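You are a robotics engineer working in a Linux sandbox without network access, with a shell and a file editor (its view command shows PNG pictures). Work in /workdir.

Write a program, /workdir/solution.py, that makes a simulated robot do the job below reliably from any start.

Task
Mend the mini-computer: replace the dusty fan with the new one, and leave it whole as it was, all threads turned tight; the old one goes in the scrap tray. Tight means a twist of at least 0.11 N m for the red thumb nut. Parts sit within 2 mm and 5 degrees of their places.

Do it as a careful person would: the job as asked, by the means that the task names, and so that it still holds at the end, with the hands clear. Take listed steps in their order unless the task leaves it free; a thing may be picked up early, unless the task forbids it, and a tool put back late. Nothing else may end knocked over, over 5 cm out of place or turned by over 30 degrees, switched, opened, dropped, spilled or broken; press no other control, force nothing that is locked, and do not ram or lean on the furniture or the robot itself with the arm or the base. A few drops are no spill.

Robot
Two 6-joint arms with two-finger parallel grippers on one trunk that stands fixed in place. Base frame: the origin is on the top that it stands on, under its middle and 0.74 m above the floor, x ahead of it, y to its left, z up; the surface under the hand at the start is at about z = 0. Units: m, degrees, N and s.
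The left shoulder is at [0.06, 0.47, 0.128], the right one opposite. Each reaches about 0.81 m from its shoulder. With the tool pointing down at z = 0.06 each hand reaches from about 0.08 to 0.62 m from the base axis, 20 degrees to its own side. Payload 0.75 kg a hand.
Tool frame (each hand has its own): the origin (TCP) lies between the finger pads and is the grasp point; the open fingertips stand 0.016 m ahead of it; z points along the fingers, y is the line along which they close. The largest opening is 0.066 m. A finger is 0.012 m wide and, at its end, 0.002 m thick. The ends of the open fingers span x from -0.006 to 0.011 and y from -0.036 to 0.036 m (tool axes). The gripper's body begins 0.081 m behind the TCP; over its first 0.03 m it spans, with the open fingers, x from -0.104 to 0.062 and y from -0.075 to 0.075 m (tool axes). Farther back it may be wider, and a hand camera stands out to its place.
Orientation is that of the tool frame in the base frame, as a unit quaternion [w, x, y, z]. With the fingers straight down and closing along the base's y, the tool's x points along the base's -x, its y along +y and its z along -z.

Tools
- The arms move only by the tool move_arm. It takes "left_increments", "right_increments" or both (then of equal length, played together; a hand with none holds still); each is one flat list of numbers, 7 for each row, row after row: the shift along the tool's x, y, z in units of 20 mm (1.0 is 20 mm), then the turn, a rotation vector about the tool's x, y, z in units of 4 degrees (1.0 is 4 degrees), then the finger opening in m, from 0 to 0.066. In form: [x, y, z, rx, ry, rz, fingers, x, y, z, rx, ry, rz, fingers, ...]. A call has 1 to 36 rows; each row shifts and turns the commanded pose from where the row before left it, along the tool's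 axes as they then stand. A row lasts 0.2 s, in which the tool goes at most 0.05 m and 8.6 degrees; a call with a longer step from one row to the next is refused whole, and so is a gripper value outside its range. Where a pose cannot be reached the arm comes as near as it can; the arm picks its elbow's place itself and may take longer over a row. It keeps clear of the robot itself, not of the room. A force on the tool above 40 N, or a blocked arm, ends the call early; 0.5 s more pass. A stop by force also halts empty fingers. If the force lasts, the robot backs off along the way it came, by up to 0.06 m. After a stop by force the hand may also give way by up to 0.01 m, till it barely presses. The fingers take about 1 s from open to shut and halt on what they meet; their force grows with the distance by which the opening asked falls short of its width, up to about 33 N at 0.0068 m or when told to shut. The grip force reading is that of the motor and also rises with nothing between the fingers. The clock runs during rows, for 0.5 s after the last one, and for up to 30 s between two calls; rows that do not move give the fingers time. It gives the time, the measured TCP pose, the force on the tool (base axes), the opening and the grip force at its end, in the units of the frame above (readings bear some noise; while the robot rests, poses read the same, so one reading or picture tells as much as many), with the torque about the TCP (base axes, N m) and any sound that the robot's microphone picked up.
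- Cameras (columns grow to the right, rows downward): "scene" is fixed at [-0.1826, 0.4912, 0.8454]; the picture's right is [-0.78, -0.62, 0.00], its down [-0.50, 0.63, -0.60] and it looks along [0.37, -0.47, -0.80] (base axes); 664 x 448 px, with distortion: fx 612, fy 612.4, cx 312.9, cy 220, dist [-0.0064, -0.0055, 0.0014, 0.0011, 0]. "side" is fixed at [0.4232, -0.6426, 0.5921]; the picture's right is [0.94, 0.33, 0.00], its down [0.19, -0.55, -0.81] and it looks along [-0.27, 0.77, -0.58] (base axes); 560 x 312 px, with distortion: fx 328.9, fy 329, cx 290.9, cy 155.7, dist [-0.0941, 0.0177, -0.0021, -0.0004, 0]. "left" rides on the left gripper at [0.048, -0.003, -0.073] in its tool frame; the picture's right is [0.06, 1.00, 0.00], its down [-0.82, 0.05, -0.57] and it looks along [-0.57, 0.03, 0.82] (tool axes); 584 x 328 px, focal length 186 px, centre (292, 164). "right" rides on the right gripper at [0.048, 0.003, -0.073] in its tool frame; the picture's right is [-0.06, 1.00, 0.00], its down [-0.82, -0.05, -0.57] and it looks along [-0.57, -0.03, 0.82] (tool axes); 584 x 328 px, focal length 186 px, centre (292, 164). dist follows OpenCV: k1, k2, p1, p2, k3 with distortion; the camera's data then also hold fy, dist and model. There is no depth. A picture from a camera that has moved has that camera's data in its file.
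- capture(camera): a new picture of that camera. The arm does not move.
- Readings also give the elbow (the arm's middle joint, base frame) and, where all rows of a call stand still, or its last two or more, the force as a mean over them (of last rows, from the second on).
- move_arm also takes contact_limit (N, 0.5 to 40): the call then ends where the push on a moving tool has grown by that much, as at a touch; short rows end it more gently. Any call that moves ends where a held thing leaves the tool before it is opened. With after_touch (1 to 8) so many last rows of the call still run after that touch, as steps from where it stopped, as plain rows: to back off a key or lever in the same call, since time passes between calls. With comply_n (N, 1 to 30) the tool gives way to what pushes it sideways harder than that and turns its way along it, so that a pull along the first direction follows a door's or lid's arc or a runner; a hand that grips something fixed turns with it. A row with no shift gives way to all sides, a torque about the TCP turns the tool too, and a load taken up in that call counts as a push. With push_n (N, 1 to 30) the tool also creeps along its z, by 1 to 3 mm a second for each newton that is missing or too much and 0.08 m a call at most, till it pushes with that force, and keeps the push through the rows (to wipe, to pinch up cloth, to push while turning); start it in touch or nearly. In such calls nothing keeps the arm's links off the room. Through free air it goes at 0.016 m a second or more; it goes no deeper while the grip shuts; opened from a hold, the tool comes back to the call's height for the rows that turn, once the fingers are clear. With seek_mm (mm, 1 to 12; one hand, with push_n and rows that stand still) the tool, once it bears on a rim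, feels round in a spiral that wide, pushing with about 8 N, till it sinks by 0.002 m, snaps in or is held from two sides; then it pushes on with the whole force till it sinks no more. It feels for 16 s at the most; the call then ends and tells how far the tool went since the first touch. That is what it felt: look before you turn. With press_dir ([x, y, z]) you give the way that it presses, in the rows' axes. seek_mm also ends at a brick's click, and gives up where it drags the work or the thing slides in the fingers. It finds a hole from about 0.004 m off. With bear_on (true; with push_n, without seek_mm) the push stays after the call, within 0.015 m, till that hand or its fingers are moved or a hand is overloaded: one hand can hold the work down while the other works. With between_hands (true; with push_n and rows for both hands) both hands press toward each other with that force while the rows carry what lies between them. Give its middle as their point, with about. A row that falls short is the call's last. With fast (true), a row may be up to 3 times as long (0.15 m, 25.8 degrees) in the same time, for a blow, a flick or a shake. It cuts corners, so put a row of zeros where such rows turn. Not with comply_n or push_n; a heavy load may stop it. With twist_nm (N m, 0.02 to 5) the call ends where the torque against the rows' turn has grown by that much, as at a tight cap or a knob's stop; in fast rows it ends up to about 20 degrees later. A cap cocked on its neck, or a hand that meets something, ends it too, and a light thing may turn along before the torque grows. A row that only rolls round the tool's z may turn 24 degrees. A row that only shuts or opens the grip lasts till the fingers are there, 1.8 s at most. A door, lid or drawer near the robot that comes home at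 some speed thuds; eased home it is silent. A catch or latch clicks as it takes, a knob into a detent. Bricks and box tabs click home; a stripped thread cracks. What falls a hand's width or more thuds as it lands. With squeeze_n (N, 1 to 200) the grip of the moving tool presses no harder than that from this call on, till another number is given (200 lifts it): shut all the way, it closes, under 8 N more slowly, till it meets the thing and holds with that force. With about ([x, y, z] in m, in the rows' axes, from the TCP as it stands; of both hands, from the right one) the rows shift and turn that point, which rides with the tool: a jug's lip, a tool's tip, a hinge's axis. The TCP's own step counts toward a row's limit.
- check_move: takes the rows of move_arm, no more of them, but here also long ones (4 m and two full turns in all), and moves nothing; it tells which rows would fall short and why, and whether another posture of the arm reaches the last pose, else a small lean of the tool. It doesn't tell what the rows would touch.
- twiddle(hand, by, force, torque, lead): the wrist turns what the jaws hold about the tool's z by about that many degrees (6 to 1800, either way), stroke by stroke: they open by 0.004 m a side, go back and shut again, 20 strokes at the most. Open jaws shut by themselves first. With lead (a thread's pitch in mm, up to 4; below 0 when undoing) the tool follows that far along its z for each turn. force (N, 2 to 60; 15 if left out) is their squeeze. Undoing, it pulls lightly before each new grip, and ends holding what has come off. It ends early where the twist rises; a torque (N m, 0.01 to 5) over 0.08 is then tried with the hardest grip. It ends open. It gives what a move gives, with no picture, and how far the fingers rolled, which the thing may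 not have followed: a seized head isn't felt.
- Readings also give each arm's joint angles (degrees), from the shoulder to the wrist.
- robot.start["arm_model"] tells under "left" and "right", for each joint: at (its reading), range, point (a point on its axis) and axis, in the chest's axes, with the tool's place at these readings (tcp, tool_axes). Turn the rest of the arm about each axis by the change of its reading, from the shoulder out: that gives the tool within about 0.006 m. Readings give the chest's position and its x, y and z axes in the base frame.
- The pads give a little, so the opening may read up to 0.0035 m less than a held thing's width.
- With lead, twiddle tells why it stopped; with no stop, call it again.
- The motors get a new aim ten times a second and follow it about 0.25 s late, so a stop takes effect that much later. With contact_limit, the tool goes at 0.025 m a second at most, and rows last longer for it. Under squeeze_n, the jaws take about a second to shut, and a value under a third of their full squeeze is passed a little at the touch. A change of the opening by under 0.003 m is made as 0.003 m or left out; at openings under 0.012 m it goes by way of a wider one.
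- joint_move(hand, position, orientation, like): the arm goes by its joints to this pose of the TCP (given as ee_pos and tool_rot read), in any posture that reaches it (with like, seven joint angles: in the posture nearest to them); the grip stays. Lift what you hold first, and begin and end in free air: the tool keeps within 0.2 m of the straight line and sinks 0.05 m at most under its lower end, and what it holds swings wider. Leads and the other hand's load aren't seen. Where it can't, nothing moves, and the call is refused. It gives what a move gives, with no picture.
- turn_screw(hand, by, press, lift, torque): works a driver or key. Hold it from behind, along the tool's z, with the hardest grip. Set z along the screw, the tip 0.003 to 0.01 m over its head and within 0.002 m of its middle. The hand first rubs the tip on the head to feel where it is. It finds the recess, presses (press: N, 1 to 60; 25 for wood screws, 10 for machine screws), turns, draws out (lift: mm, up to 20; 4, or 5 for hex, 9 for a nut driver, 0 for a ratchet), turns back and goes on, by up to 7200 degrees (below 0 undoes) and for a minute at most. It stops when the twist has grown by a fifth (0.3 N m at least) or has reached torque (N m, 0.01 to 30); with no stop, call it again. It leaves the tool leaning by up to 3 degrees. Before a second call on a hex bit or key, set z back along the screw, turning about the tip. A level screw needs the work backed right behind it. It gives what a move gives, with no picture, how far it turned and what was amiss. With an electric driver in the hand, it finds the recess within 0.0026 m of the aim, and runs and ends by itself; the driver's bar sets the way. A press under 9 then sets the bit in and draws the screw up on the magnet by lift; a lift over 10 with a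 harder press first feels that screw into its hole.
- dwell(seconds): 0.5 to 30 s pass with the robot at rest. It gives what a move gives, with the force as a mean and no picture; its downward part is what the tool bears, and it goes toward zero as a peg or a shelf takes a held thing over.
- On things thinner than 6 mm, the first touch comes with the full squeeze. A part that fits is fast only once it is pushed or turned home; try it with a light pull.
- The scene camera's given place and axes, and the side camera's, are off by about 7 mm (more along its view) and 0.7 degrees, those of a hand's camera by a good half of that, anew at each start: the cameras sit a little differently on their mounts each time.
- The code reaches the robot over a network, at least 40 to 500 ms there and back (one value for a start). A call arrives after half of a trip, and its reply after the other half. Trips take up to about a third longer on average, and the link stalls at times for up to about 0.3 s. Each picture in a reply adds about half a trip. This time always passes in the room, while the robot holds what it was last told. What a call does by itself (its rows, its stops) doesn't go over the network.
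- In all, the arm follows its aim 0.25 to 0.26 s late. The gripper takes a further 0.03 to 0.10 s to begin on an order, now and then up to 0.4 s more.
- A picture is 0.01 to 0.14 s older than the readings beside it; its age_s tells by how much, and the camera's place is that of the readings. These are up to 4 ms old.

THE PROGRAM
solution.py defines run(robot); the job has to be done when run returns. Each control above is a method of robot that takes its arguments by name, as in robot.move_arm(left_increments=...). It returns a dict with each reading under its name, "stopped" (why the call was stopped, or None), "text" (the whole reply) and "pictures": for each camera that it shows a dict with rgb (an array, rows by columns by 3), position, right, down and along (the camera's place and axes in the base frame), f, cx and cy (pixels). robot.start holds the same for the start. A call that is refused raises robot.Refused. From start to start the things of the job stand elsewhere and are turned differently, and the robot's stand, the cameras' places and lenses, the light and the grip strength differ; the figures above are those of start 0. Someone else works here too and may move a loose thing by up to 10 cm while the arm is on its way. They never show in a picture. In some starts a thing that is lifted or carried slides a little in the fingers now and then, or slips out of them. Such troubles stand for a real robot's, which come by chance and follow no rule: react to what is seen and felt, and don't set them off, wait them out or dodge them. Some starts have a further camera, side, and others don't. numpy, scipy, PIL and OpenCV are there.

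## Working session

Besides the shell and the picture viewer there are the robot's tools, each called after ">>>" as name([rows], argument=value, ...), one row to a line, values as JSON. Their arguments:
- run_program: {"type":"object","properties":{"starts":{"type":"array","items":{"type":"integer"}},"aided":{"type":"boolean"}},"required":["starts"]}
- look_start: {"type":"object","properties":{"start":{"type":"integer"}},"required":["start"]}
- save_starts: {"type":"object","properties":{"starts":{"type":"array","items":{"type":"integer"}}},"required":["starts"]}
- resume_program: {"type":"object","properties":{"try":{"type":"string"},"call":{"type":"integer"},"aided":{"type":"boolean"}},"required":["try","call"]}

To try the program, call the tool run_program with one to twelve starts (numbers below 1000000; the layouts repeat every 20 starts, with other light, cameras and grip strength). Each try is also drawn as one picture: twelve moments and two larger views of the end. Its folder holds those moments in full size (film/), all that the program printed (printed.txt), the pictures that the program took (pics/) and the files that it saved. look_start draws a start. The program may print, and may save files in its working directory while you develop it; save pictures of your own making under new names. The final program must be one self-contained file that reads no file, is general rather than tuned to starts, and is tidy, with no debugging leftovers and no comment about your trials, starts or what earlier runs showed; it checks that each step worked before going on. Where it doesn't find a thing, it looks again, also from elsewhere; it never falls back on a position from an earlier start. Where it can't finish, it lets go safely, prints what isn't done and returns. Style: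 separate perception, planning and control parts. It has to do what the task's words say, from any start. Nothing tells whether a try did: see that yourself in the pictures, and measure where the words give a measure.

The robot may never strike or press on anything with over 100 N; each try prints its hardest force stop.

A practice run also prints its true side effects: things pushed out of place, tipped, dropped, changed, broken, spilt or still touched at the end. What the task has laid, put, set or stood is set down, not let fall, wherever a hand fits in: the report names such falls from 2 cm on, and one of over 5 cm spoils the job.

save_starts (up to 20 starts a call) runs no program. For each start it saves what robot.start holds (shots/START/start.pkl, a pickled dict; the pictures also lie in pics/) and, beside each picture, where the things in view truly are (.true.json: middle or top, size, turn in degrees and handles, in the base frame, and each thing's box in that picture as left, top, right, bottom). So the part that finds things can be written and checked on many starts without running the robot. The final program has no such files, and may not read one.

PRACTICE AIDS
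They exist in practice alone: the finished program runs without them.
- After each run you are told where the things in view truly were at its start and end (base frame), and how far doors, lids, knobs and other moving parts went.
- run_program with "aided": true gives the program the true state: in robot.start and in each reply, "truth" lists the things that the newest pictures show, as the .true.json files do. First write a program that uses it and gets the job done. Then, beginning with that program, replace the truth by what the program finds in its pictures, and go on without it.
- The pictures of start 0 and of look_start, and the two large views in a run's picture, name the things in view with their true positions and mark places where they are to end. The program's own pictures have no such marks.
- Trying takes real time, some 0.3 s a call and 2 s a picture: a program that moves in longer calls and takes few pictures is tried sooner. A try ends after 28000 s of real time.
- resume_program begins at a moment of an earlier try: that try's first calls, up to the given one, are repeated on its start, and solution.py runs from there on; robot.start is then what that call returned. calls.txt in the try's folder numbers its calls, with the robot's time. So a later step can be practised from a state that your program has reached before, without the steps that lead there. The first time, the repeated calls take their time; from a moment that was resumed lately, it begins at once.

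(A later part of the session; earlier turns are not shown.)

View /workdir/pics/m0.png

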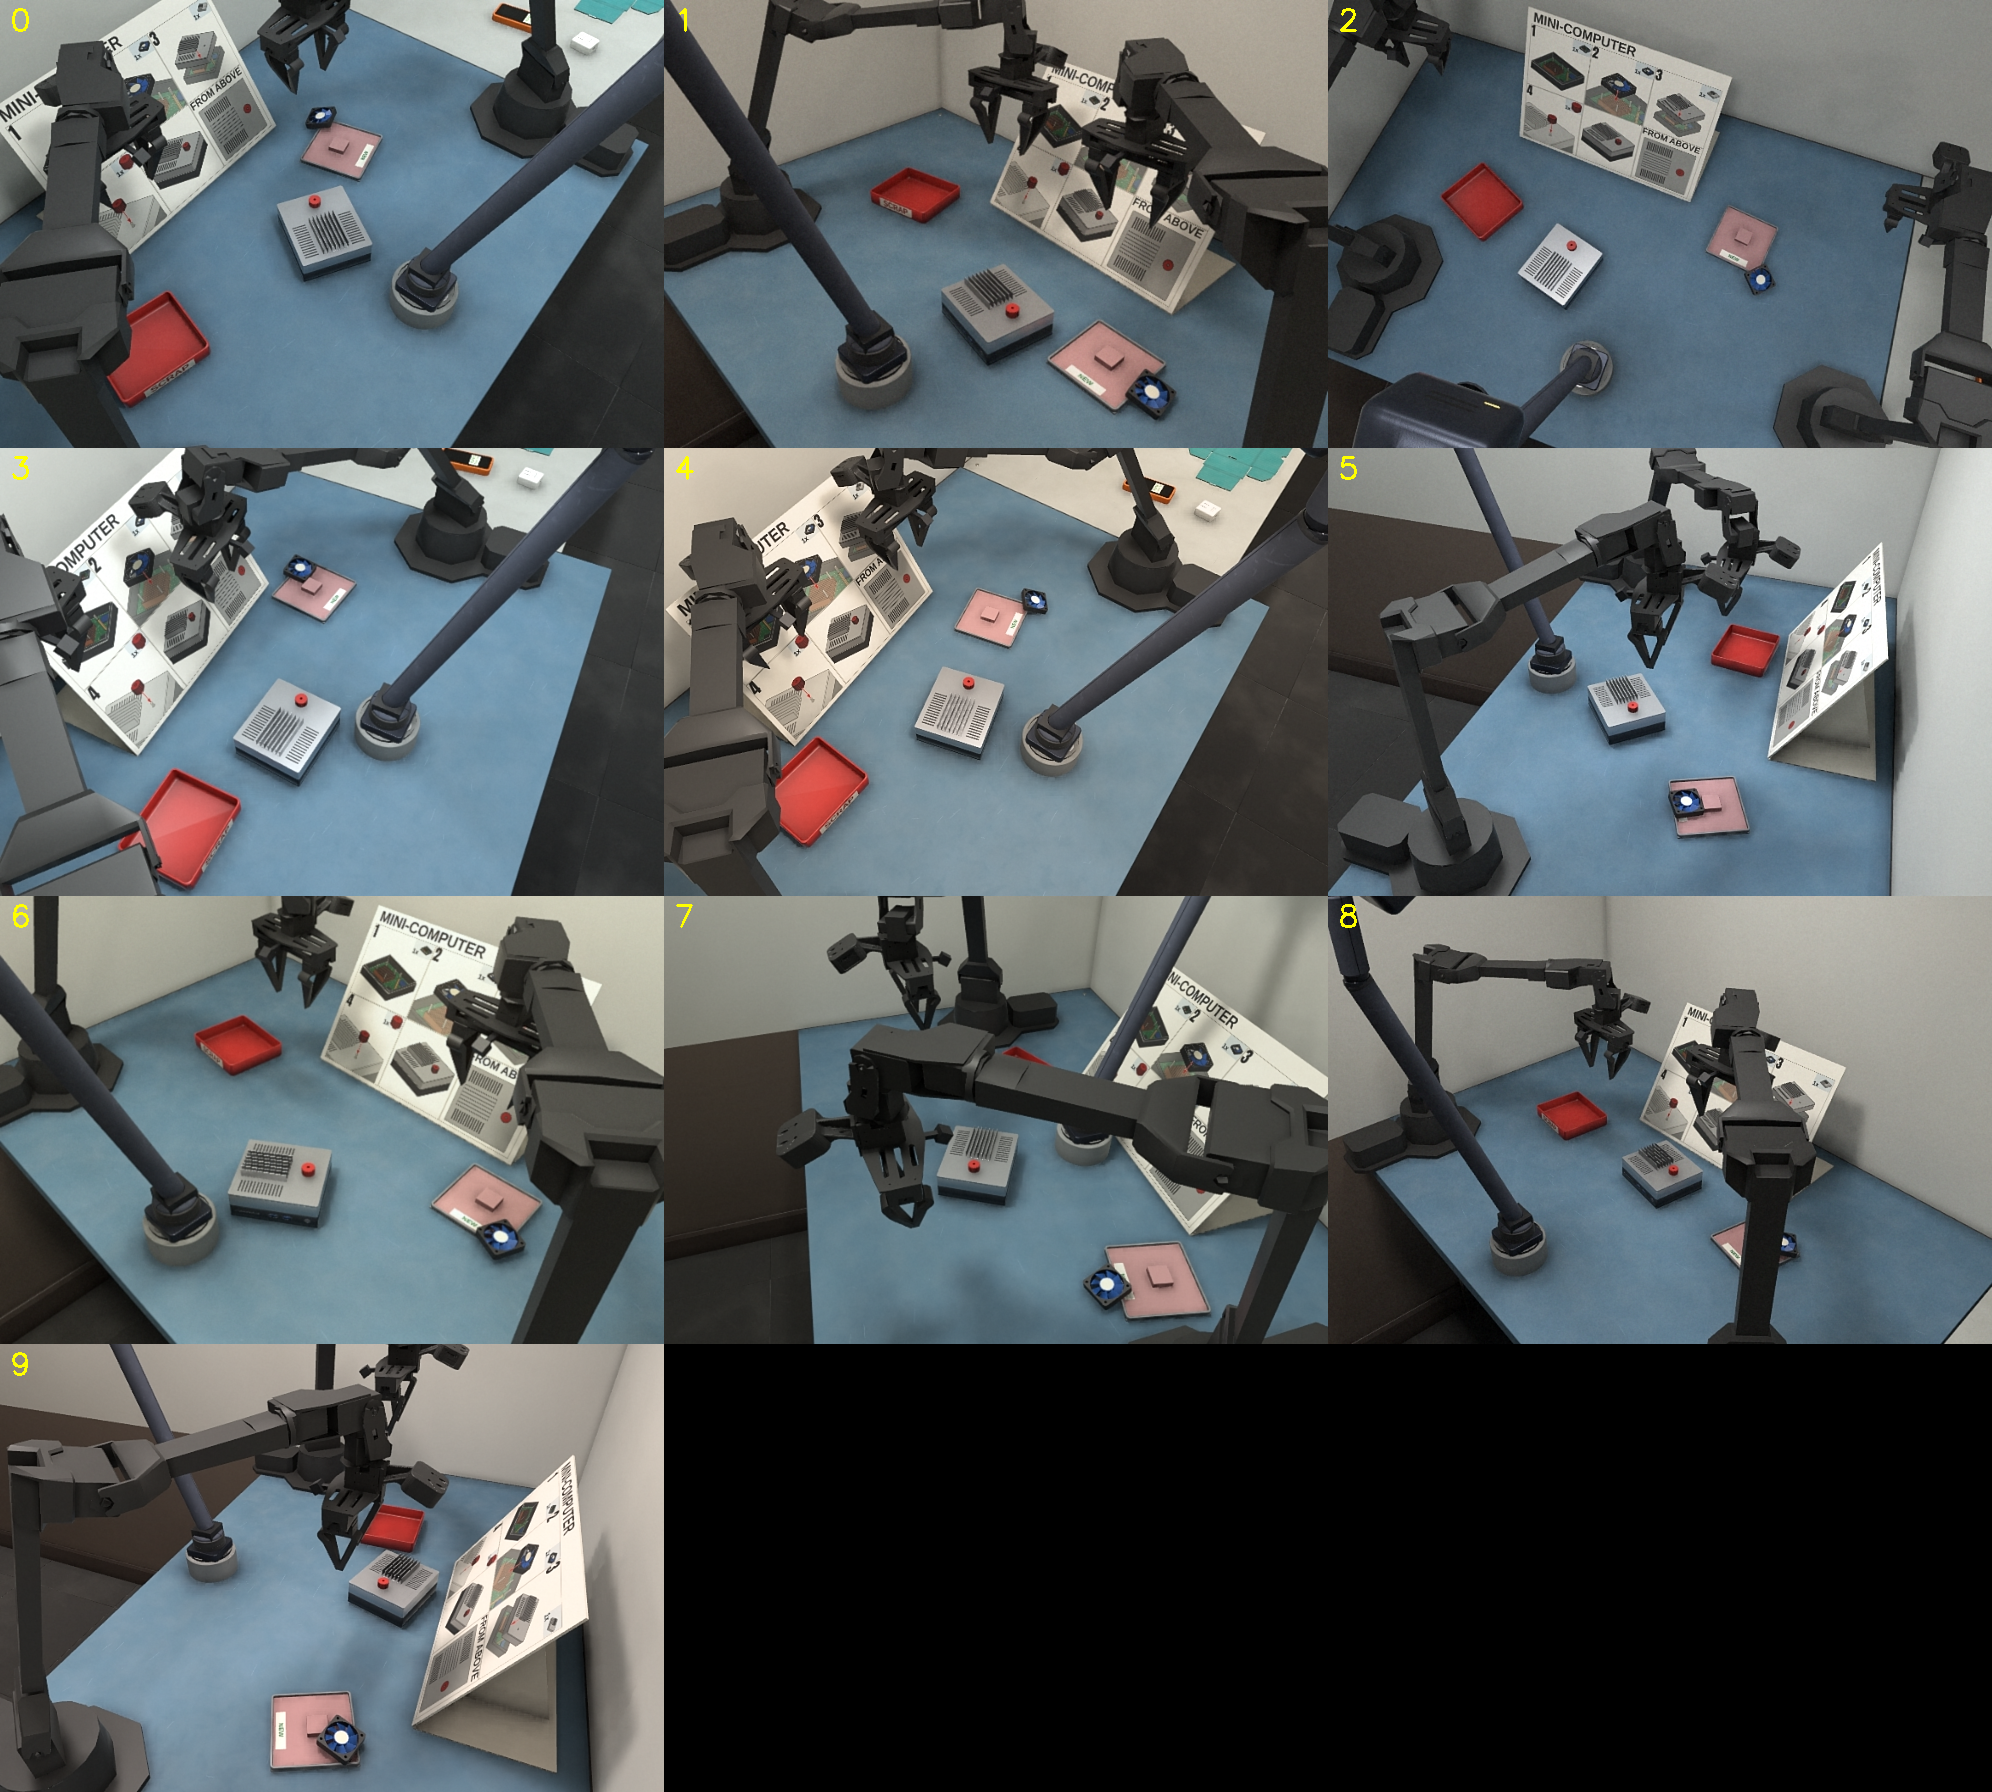

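View /workdir/pics/m1.png

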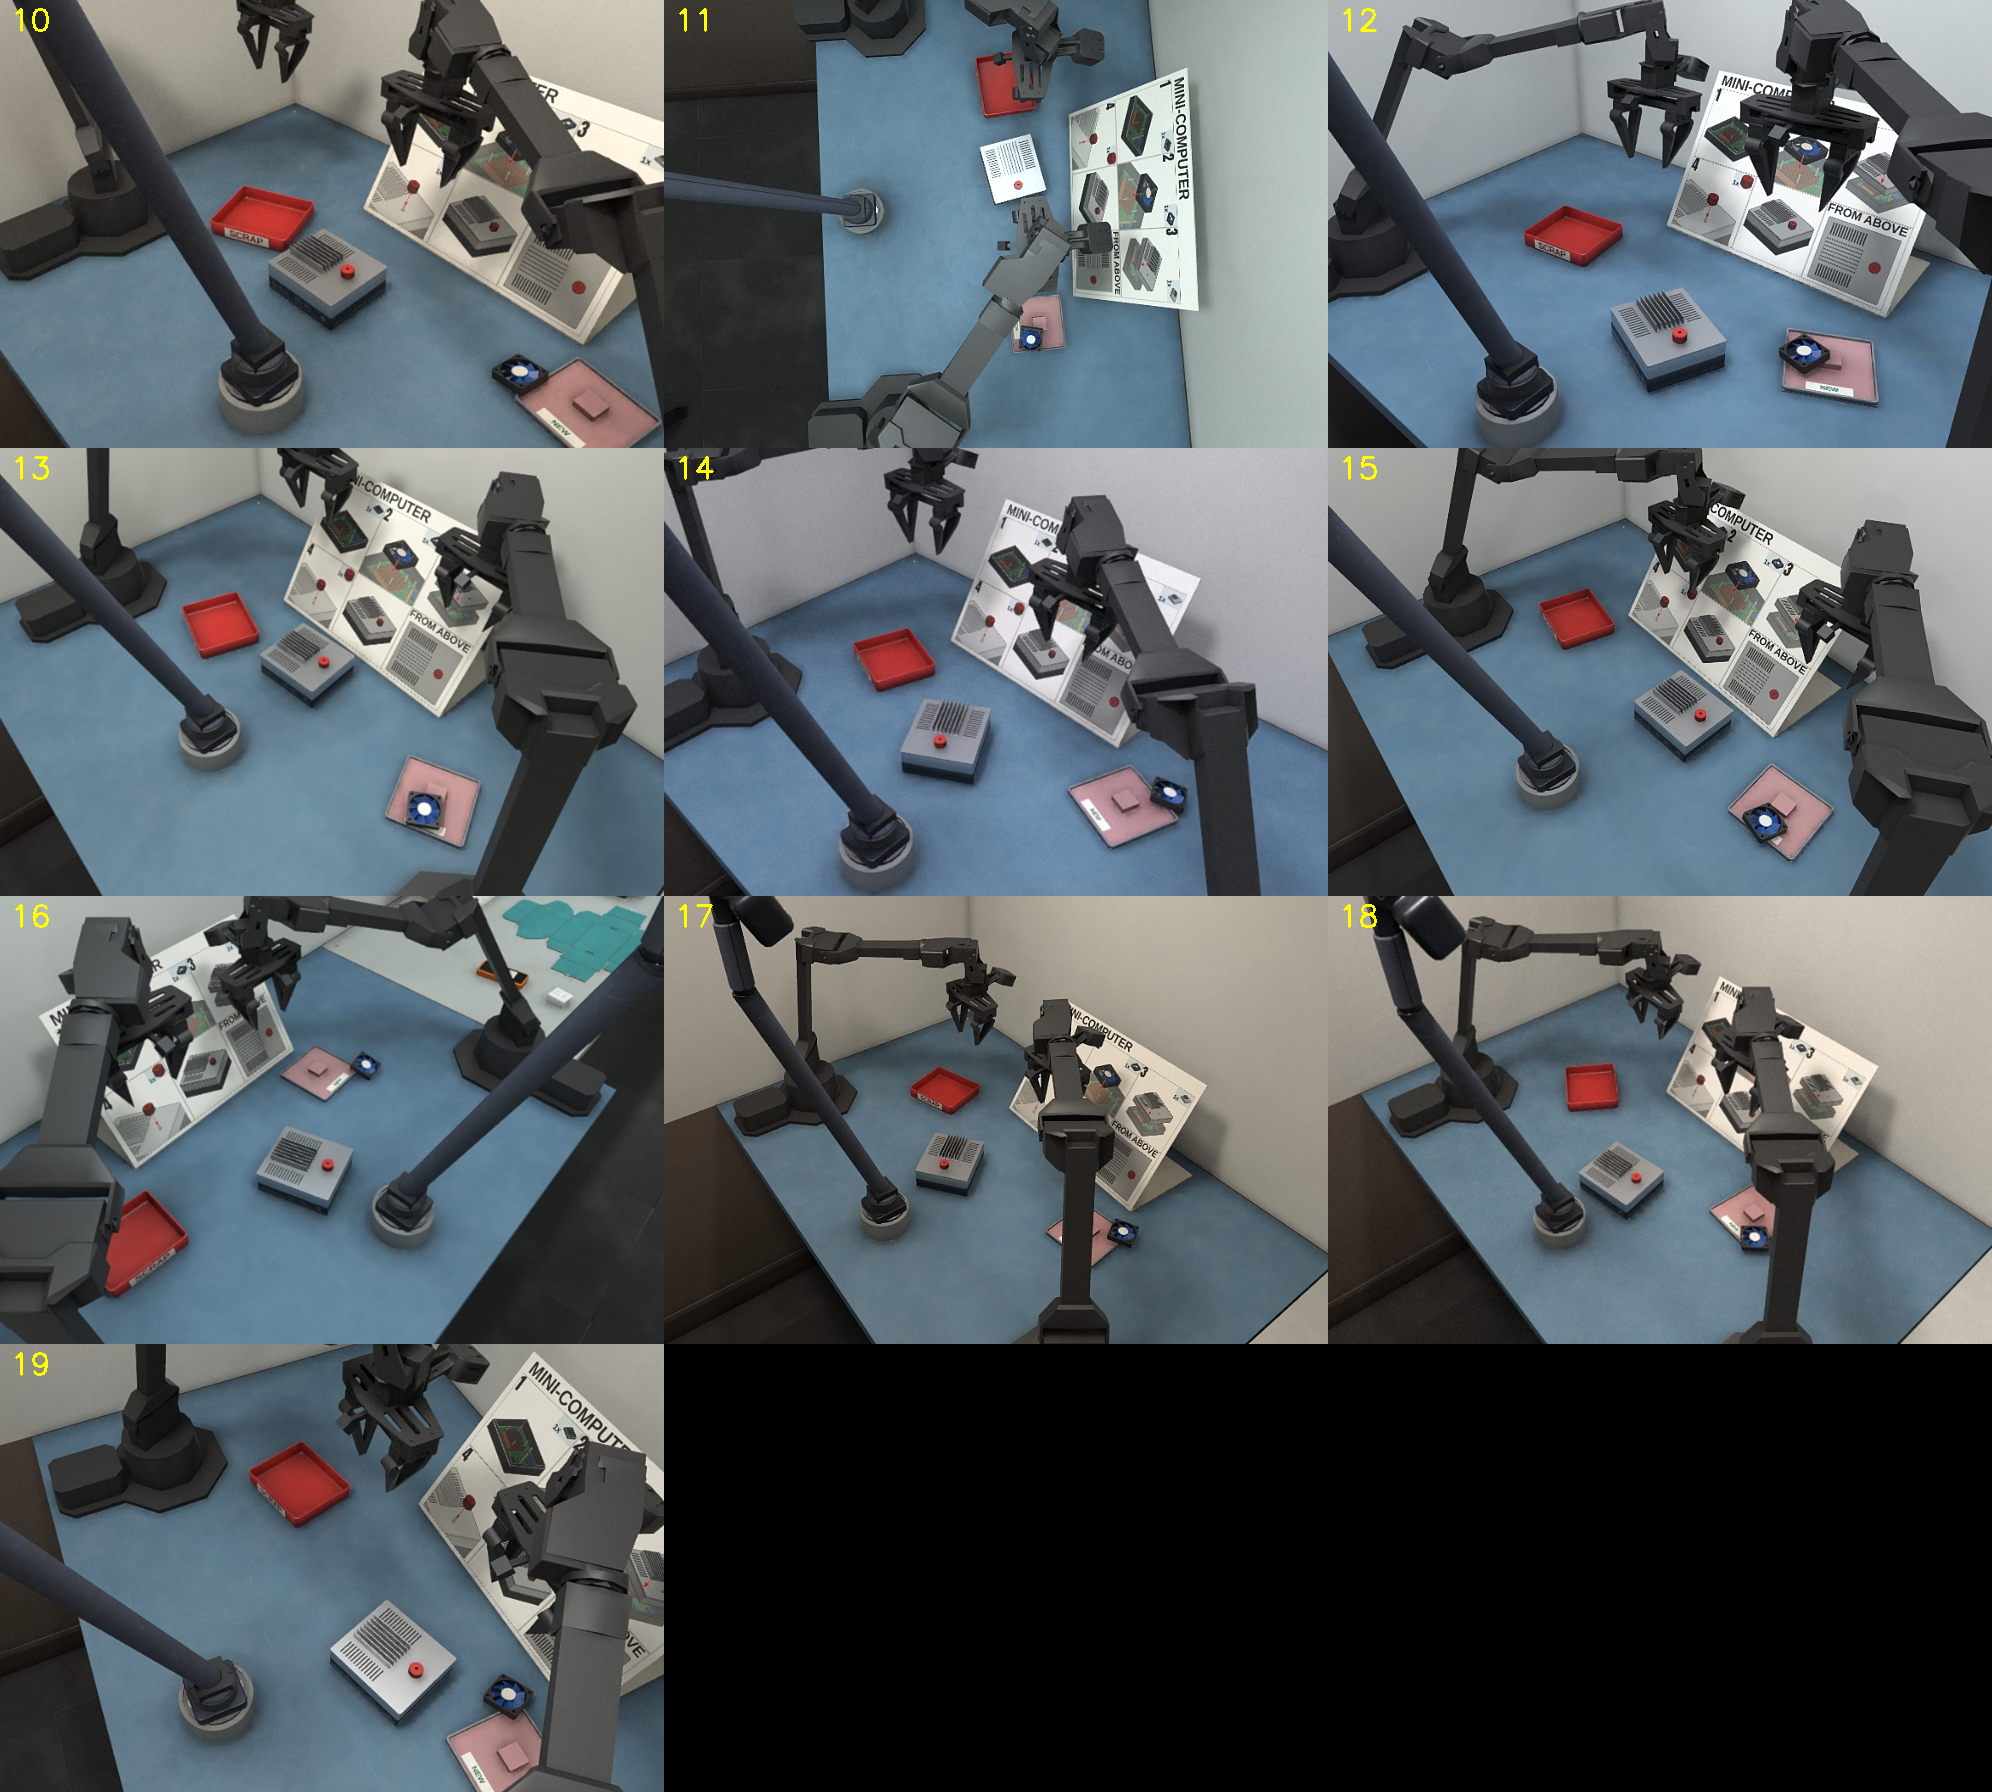

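```bash
cd /workdir; python3 -c "
import cv2,numpy as np
a=cv2.imread('shots/2/pics/000_scene.png')[0:210,180:420]
a=cv2.resize(a,None,fx=3,fy=3,interpolation=cv2.INTER_CUBIC)
b=cv2.imread('shots/0/pics/000_left.png')[::-1,::-1][0:220,240:480]
b=cv2.resize(b,None,fx=3,fy=3,interpolation=cv2.INTER_CUBIC)[:630]
cv2.imwrite('pics/z.png',np.hstack([a,b]))
"
```

```text
(no output)
```

View /workdir/pics/z.png

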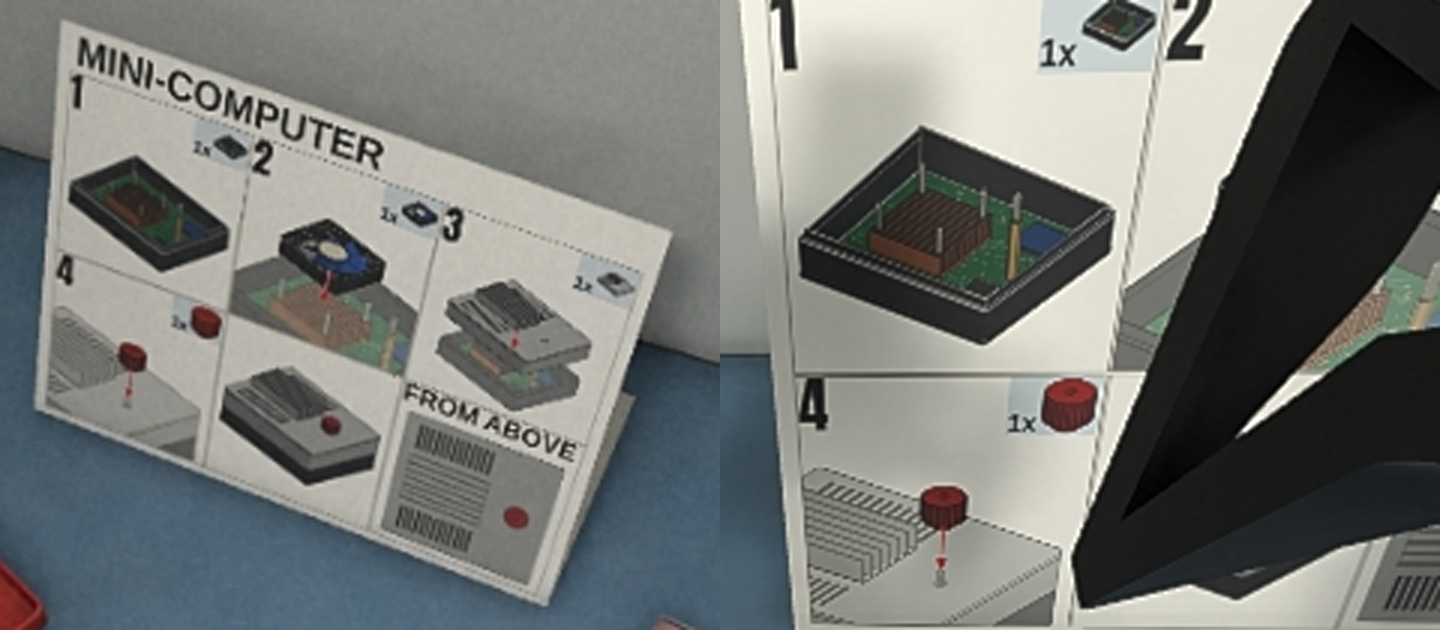

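```bash
mkdir -p /workdir/dev && cd /workdir/dev && cat > ex_lib.py <<'EOF'
import pickle, math, time
import numpy as np
from scipy.spatial.transform import Rotation as Rot
np.set_printoptions(precision=4, suppress=True, linewidth=200)
LOG=[]
def q2R(q): return Rot.from_quat([q[1],q[2],q[3],q[0]]).as_matrix()
def down(yaw):
    return Rot.from_euler('z',yaw,degrees=True).as_matrix()@np.diag([-1.,1,-1])
class Ex:
    def __init__(s,robot):
        s.r=robot; s.last=robot.start; s.truth={}; s.note('start',robot.start)
        s.cmd={h:s.pose(h) for h in('left','right')}
        s.g={h:min(0.066,s.last[h+'_finger_gap']) for h in('left','right')}
    def note(s,tag,r):
        LOG.append((tag,dict(r)))
        for t in r.get('truth',[]) or []: s.truth[t['name']]=t
        if 'left_ee_pos' in r: s.last=r
        return r
    def pose(s,h): return np.array(s.last[h+'_ee_pos']),q2R(s.last[h+'_tool_rot'])
    def rows(s,h,p,R,g,step=0.03,ang=8):
        p0,R0=s.cmd[h]
        rv=Rot.from_matrix(R0.T@R).as_rotvec()
        n=max(1,math.ceil(np.linalg.norm(p-p0)/step),math.ceil(np.degrees(np.linalg.norm(rv))/ang))
        out=[]
        for i in range(n):
            Ri=R0@Rot.from_rotvec(rv*i/n).as_matrix()
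            out.append(list(Ri.T@(p-p0)/n/0.02)+list(np.degrees(rv)/n/4)+[g])
        return out
    def go(s,h,p,R=None,g=None,tag='go',step=0.03,hold=0,**kw):
        p=np.array(p,float); R=s.cmd[h][1] if R is None else R
        g=s.g[h] if g is None else g
        rows=s.rows(h,p,R,g,step)+[[0]*6+[g]]*hold
        for i in range(0,len(rows),36):
            r=s.note(tag,s.r.move_arm(**{h+'_increments':[float(x) for row in rows[i:i+36] for x in row]},**kw))
        s.cmd[h]=(p,R); s.g[h]=g
        pm,Rm=s.pose(h)
        print(tag,h,'t',r['t'],'cmd',p,'err mm',(pm-p)*1000,'rot',np.degrees(Rot.from_matrix(Rm@R.T).as_rotvec()).round(2),'F',r[h+'_contact_force'],'gap',r[h+'_finger_gap'],r[h+'_finger_force'],r['stopped'],list(r.get('pictures',{})))
        return r
    def cap(s,c,tag='cap'):
        return s.note(tag,s.r.capture(camera=c))
    def save(s): pickle.dump(LOG,open('log.pkl','wb'))
EOF
cat > e1.py <<'EOF'
def run(robot):
    e=Ex(robot)
    try:
        print([m for m in dir(robot) if not m.startswith('_')])
        c=e.truth['mini-computer']; nut=np.array(e.truth['red thumb nut']['centre'])
        r=e.go('left',[0.28,0.33,0.22],down(0))
        print(r['text']); print(r.keys())
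        r=e.cap('left'); print(r['text']); print(r.keys())
        e.go('right',[nut[0],nut[1],0.18],down(0)); e.cap('right')
        for i in range(3): e.go('right',[nut[0],nut[1],0.18],down(0))
        e.go('right',[nut[0],nut[1],0.13],down(0)); e.cap('right')
        e.go('right',[nut[0],nut[1],0.10],down(0)); e.cap('right')
        for i in range(5):
            e.go('right',[nut[0]+0.001*(i+1),nut[1],0.10],down(0))
        for i in range(5):
            e.go('right',[nut[0]+0.004-0.001*i,nut[1],0.10],down(0))
        for g in (0.05,0.03,0.015,0.0):
            e.go('right',[nut[0],nut[1],0.10],down(0),g=g,hold=4); e.cap('right')
        e.go('right',[nut[0],nut[1],0.12],down(-31),g=0.066); e.cap('right')
        e.go('right',[c['centre'][0],c['centre'][1],0.12],down(-31),g=0.066); e.cap('right')
        e.go('right',[c['centre'][0],c['centre'][1],0.12],down(59),g=0.066); e.cap('right')
        e.go('right',[c['centre'][0],c['centre'][1],0.12],down(149),g=0.066); e.cap('right')
        e.cap('scene'); e.cap('side')
    finally: e.save()
EOF
cat ex_lib.py e1.py > ../solution.py
```

```text
(no output)
```

>>> run_program(starts=[0], aided=true)

```text
start 0: the program ran to its end; ended at 32 s after 39 calls; force stops 0; side effects: none; picture: runs/002_start0/film.png
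truly, at the start (base frame, m): mini-computer middle [0.189, 0.007, 0.029], turned -31.0 degrees; new fan middle [0.368, -0.213, 0.014], turned -68.0 degrees; finned lid middle [0.189, 0.007, 0.046], turned -31.0 degrees; red thumb nut middle [0.223, -0.014, 0.058], turned -31.0 degrees; scrap top [0.265, 0.32, 0.004], turned -103.0 degrees; scrap tray middle [0.265, 0.32, 0.014], turned -103.0 degrees; mini-computer leaflet middle [0.52, 0.062, 0.133], turned -89.0 degrees; new parts tray middle [0.292, -0.18, 0.008], turned -76.0 degrees
truly, at the end (base frame, m): mini-computer middle [0.189, 0.007, 0.029], turned -31.0 degrees; new fan middle [0.368, -0.213, 0.014], turned -68.0 degrees; finned lid middle [0.189, 0.007, 0.046], turned -31.0 degrees; red thumb nut middle [0.223, -0.014, 0.058], turned -31.0 degrees; scrap top [0.265, 0.32, 0.004], turned -103.0 degrees; scrap tray middle [0.265, 0.32, 0.014], turned -103.0 degrees; new parts tray middle [0.292, -0.18, 0.008], turned -76.0 degrees; mini-computer leaflet middle [0.52, 0.062, 0.133], turned -89.0 degrees
p 0.0659 0.0 None []
go right t 7.4 cmd [ 0.223 -0.014  0.1  ] err mm [1.7 2.1 8.9] rot [ 0.8  -0.46  0.  ] F [1.4, 3.5, 4.4] gap 0.0659 0.1 None []
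go right t 8.3 cmd [ 0.224 -0.014  0.1  ] err mm [0.7 1.9 7.8] rot [ 0.8  -0.46  0.  ] F [0.2, 2.6, 4.8] gap 0.0659 0.1 None []
go right t 9.0 cmd [ 0.225 -0.014  0.1  ] err mm [-0.1  1.7  7.4] rot [ 0.8  -0.46  0.  ] F [-0.6, -1.2, 2.9] gap 0.0659 0.1 None []
go right t 9.8 cmd [ 0.226 -0.014  0.1  ] err mm [-0.7  1.5  7.2] rot [ 0.69 -0.46  0.  ] F [0.1, 1.1, 2.8] gap 0.0659 0.1 None []
go right t 10.6 cmd [ 0.227 -0.014  0.1  ] err mm [-0.8  1.2  5.7] rot [ 0.57 -0.34 -0.23] F [-2.1, -3.6, 2.0] gap 0.0659 0.0 None []
go right t 11.3 cmd [ 0.228 -0.014  0.1  ] err mm [-1.   0.8  5.6] rot [ 0.57 -0.34 -0.23] F [-1.3, -3.1, 2.9] gap 0.0659 0.2 None []
go right t 12.1 cmd [ 0.227 -0.014  0.1  ] err mm [0.1 0.7 5.4] rot [ 0.57 -0.34 -0.23] F [-0.3, 0.0, 3.6] gap 0.0659 0.1 None []
go right t 12.8 cmd [ 0.226 -0.014  0.1  ] err mm [1.1 0.7 5.3] rot [ 0.57 -0.34 -0.23] F [0.1, -0.3, 2.4] gap 0.0659 0.1 None []
go right t 13.6 cmd [ 0.225 -0.014  0.1  ] err mm [2.1 0.6 5.1] rot [ 0.46 -0.34 -0.23] F [0.0, 0.2, 2.0] gap 0.0659 0.0 None []
go right t 14.4 cmd [ 0.224 -0.014  0.1  ] err mm [2.6 0.9 4.9] rot [ 0.46 -0.34 -0.11] F [2.8, 4.0, 4.1] gap 0.0659 0.1 None []
go right t 15.1 cmd [ 0.223 -0.014  0.1  ] err mm [3.1 1.  4.7] rot [ 0.46 -0.34 -0.11] F [1.9, 4.3, 4.2] gap 0.0659 0.0 None []
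go right t 16.9 cmd [ 0.223 -0.014  0.1  ] err mm [2.4 1.  4.6] rot [ 0.46 -0.23 -0.11] F [1.0, 0.5, 1.8] gap 0.0499 0.0 None []
go right t 19.0 cmd [ 0.223 -0.014  0.1  ] err mm [2.  0.9 4.1] rot [ 0.34 -0.23 -0.11] F [0.2, 1.5, 2.1] gap 0.0301 0.0 None []
go right t 21.0 cmd [ 0.223 -0.014  0.1  ] err mm [2.7 0.4 3.5] rot [ 0.23 -0.57 -0.11] F [0.1, -0.3, 1.4] gap 0.015 0.0 None []
go right t 22.9 cmd [ 0.223 -0.014  0.1  ] err mm [2.3 0.1 3.4] rot [ 0.11 -0.46 -0.11] F [-3.1, -7.6, 0.1] gap 0.0 25.9 None []
go right t 24.3 cmd [ 0.223 -0.014  0.12 ] err mm [ 1.1 -1.5 -5.6] rot [-0.94  0.02  0.51] F [-2.8, -8.0, -5.6] gap 0.0654 0.1 None []
go right t 25.4 cmd [0.189 0.007 0.12 ] err mm [ 1.9 -1.6  2.5] rot [ 0.24 -0.42  0.15] F [-4.3, -16.7, -4.0] gap 0.0654 0.2 None []
go right t 28.4 cmd [0.189 0.007 0.12 ] err mm [ 1.1 -0.7  2.9] rot [ 0.38 -0.44 -0.49] F [-2.8, -11.2, -2.8] gap 0.0654 0.0 None []
go right t 31.5 cmd [0.189 0.007 0.12 ] err mm [1.1 0.1 2.1] rot [ 0.27 -0.31 -0.58] F [0.4, -2.2, 0.9] gap 0.0654 0.0 None []
```

```bash
cd /workdir/runs/002_start0; ls . pics film; head -c 3500 printed.txt; head -5 calls.txt
```

```text
.:
calls.txt
film
film.png
log.pkl
pics
printed.txt
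solution.py

film:
00_0s.png
01_6s.png
02_6s.png
03_11s.png
04_17s.png
05_17s.png
06_23s.png
07_23s.png
08_28s.png
09_32s.png
10_32s.png
11_32s.png

pics:
000_left.json
000_left.png
000_right.json
000_right.png
000_scene.json
000_scene.png
000_side.json
000_side.png
002_left.json
002_left.png
004_right.json
004_right.png
010_right.json
010_right.png
012_right.json
012_right.png
026_right.json
026_right.png
028_right.json
028_right.png
030_right.json
030_right.png
033_right.json
033_right.png
035_right.json
035_right.png
037_right.json
037_right.png
040_right.json
040_right.png
042_right.json
042_right.png
043_scene.json
043_scene.png
044_side.json
044_side.png
['Refused', 'start']
go left t 1.6 cmd [0.28 0.33 0.22] err mm [ 3.3 -3.5 -0.8] rot [0.11 0.23 0.  ] F [7.9, -6.1, 3.4] gap 0.0659 0.0 None []
t: 1.6
left_ee_pos: [0.2833, 0.3265, 0.2192]
left_tool_rot: [-0.002, 0.0, 1.0, 0.001]
left_contact_force: [7.9, -6.1, 3.4]
left_moment: [-0.15, -0.27, 0.0]
left_finger_gap: 0.0659
left_finger_force: 0.0
left_joint angles: [32.7, -17.5, 0.0, 110.0, 0.0, 87.7, 32.6]
left_elbow: [0.0319, 0.488, 0.4322]
right_ee_pos: [0.2801, -0.0751, 0.2692]
right_tool_rot: [-0.004, 0.0, 1.0, -0.006]
right_contact_force: [-3.3, -6.1, -5.3]
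right_moment: [0.19, -0.2, 0.01]
right_finger_gap: 0.0659
right_finger_force: 0.1
right_joint angles: [60.8, 22.0, 0.0, 51.6, 0.1, 107.3, 60.8]
right_elbow: [0.1419, -0.324, 0.384]
left joints allow a turn about the tool's z of: [200.0, -140.0]
chest position: [0.0, -0.0002, 0.1278]
chest axes: [[1.0, 0.0, 0.0], [0.0, 1.0, 0.0], [0.0, 0.0, 1.0]]
dict_keys(['stopped', 'text', 't', 'left_ee_pos', 'left_tool_rot', 'left_contact_force', 'left_moment', 'left_finger_gap', 'left_finger_force', 'left_joint angles', 'left_elbow', 'right_ee_pos', 'right_tool_rot', 'right_contact_force', 'right_moment', 'right_finger_gap', 'right_finger_force', 'right_joint angles', 'right_elbow', "left joints allow a turn about the tool's z of", 'chest position', 'chest axes', 'truth', 'pictures'])
taken
dict_keys(['stopped', 'text', 'taken', 'truth', 'pictures'])
go right t 3.2 cmd [ 0.223 -0.014  0.18 ] err mm [ 2.2 -0.4  8.2] rot [ 1.03 -0.46 -0.11] F [2.0, 3.4, 5.4] gap 0.0659 0.0 None []
go right t 4.1 cmd [ 0.223 -0.014  0.18 ] err mm [2.1 0.  7.1] rot [ 1.03 -0.46 -0.11] F [1.7, 2.0, 4.8] gap 0.0659 0.0 None []
go right t 4.8 cmd [ 0.223 -0.014  0.18 ] err mm [ 2.2 -0.1  6.7] rot [ 0.92 -0.46 -0.11] F [1.2, -0.3, 3.4] gap 0.0659 0.0 None []
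go right t 5.6 cmd [ 0.223 -0.014  0.18 ] err mm [ 2.  -0.2  6.2] rot [ 0.8  -0.46 -0.11] F [-0.6, -3.9, 1.5] gap 0.0659 0.0 None []
go right t 6.6 cmd [ 0.223 -0.014  0.13 ] err mm [1.7 1.3 8.3] rot [ 0.92 -0.46  0.  ] F [2.0, 2.2, 5.7] gap 0.0659 0.0 None []
go right t 7.4 cmd [ 0.223 -0.014  0.1  ] err mm [1.7 2.1 8.9] rot [ 0.8  -0.46  0.  ] F [1.4, 3.5, 4.4] gap 0.0659 0.1 None []
go right t 8.3 cmd [ 0.224 -0.014  0.1  ] err mm [0.7 1.9 7.8] rot [ 0.8  -0.46  0.  ] F [0.2, 2.6, 4.8] gap 0.0659 0.1 None []
go right t 9.0 cmd [ 0.225 -0.014  0.1  ] err mm [-0.1  1.7  7.4] rot [ 0.8  -0.46  0.  ] F [-0.6, -1.2, 2.9] gap 0.0659 0.1 None []
go right t 9.8 cmd [ 0.226 -0.014  0.1  ] err mm [-0.7  1.5  7.2] rot [ 0.69 -0.46  0.  ] F [0.1, 1.1, 2.8] gap 0.0659 0.1 None []
go right t 10.6 cmd [ 0.227 -0.014  0.1  ] err mm [-0.8  1.2  5.7] rot [ 0.57 -0.34 -0.23] F [-2.1, -3.6, 2.0] gap 0.0659 0.0 None []
go right t 11.3 cmd [ 0.228 -0.014  0.1  ] err mm [-1.   0.8  5.6] rot [ 0.57 -0.34 -0.23] F [-1.3, -3.1, 2.9] gap 0.0659 0.2 None []
go right t 12.1 cmd [ 0.227 -0.014  0.1  ] err mm [0.1 0.7 5.4] rot [ 0.57 -0.34 -0.23] F [-0.3, 0.0, 3.6] gap 0.0659 0.1 None []
go right t 12.8 cmd [ 0.226 -0.014  0.1  ] err mm [1.1 0.7 5.3] rot [ 0.57 -0.34 -0.23] F [0.1, -0.3, 2.4] gap 0.0659 0.1 None []
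go right t 13.6 cmd [ 0.225 -0.014  0.1  ] err mm [2.1 0.6 5.1] rot [ 0.46 -0.34 -0.23] F [0.0, 0.2, 2.0] gap 0.0659 0.0 None []
go right t 14.4 cmd [ 0.224 -0.014  0.1  ] err mm [2.6 0.9 4.9] rot [ 0.46 -0.34 -0.11] F [2.8, 4.0, 4.1] gap 0.0659 0.1 None []
go right t 15.1 cmd [ 0.223 -0.014  0.1  ] err mm [3.1 1.  4.7] rot [ 0.46 -0.34 -0.11] F [1.9, 4.3, 4.2] gap 0.0659 0.0 None1 1.6 s move_arm
2 1.6 s capture
3 3.2 s move_arm
4 3.3 s capture
5 4.1 s move_arm
```

```bash
cd /workdir; cat > dev/mont.py <<'EOF'
import sys,cv2,numpy as np
# usage: mont.py out cols scale [crop=x0,y0,x1,y1] files...
out,cols,sc=sys.argv[1],int(sys.argv[2]),float(sys.argv[3]); fs=sys.argv[4:]; crop=None
if fs[0].startswith('crop='): crop=list(map(int,fs[0][5:].split(','))); fs=fs[1:]
ims=[]
for f in fs:
    im=cv2.imread(f)
    if crop: im=im[crop[1]:crop[3],crop[0]:crop[2]]
    im=cv2.resize(im,None,fx=sc,fy=sc,interpolation=cv2.INTER_CUBIC if sc>=1 else cv2.INTER_AREA)
    cv2.putText(im,f.split('/')[-1][:-4],(4,14),0,0.45,(0,255,255),1); ims.append(im)
H=max(i.shape[0] for i in ims); W=max(i.shape[1] for i in ims)
ims=[cv2.copyMakeBorder(i,0,H-i.shape[0],0,W-i.shape[1],0) for i in ims]
while len(ims)%cols: ims.append(ims[0]*0)
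cv2.imwrite(out,np.vstack([np.hstack(ims[r:r+cols]) for r in range(0,len(ims),cols)]))
EOF
cd runs/002_start0/pics; python3 /workdir/dev/mont.py /workdir/pics/z.png 3 1 004_right.png 010_right.png 012_right.png 028_right.png 033_right.png 035_right.png 037_right.png 040_right.png 042_right.png
```

```text
(no output)
```

View /workdir/pics/z.png

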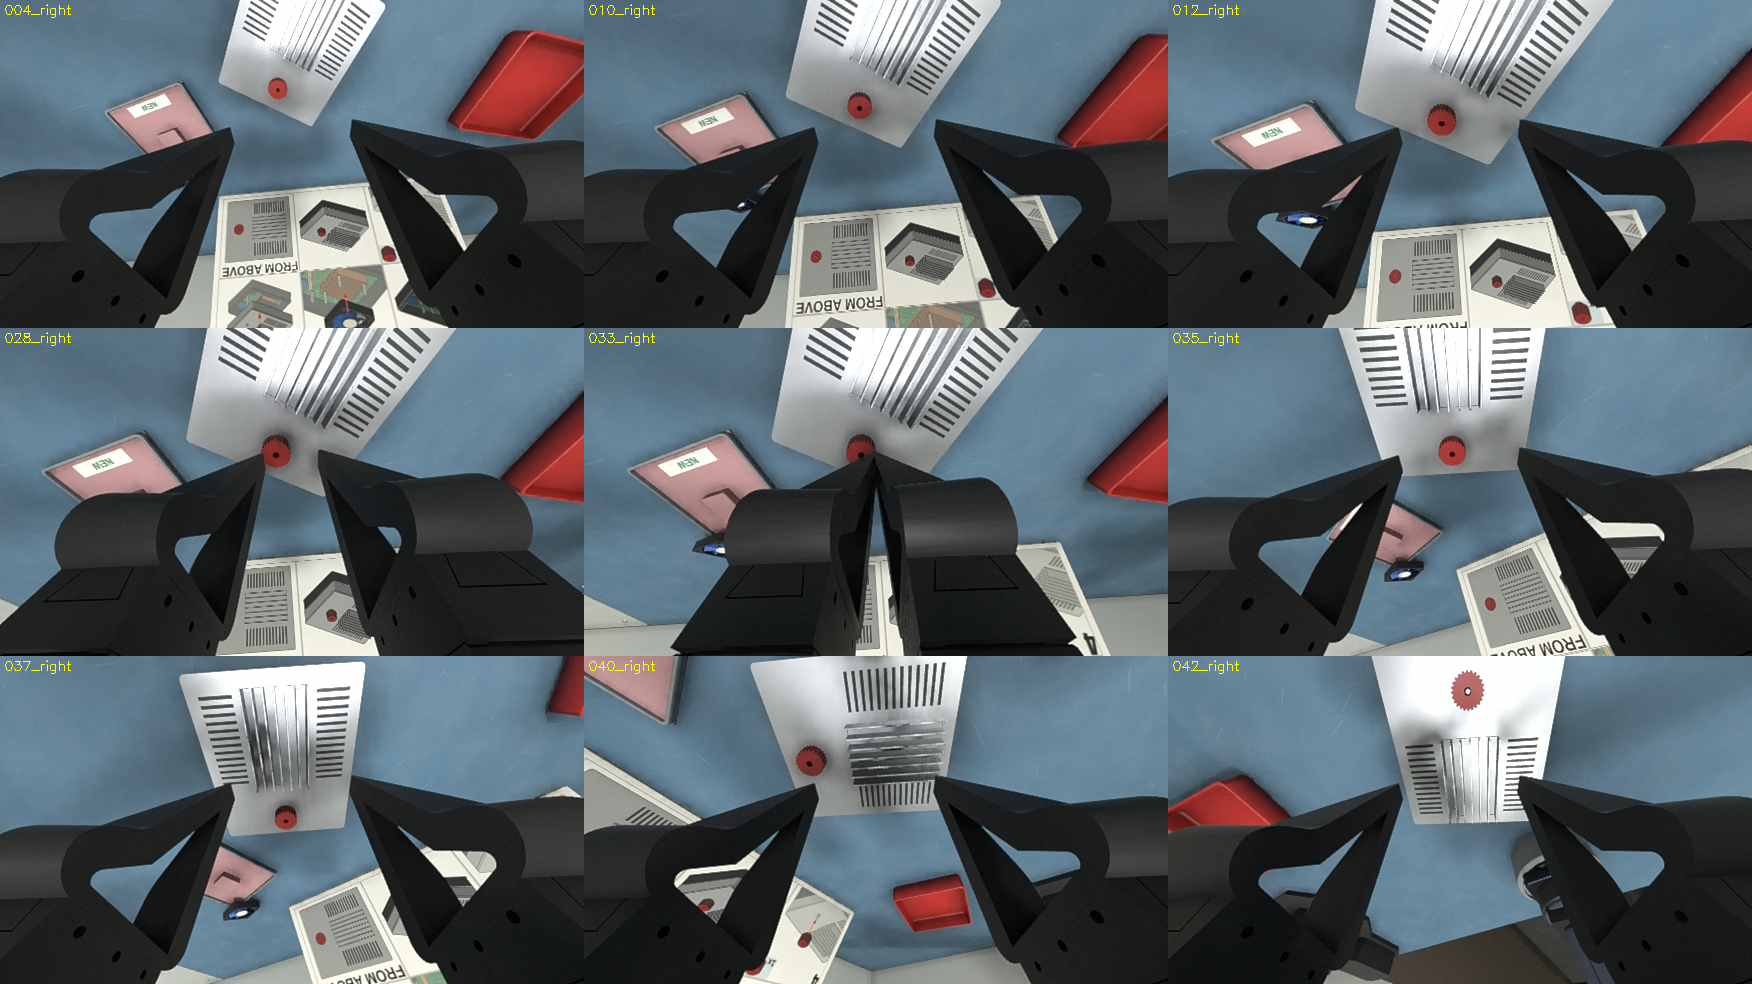

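```bash
cd /workdir/runs/002_start0/pics; python3 /workdir/dev/mont.py /workdir/pics/z.png 2 3.5 crop=160,0,400,190 037_right.png 040_right.png 042_right.png 033_right.png
```

```text
(no output)
```

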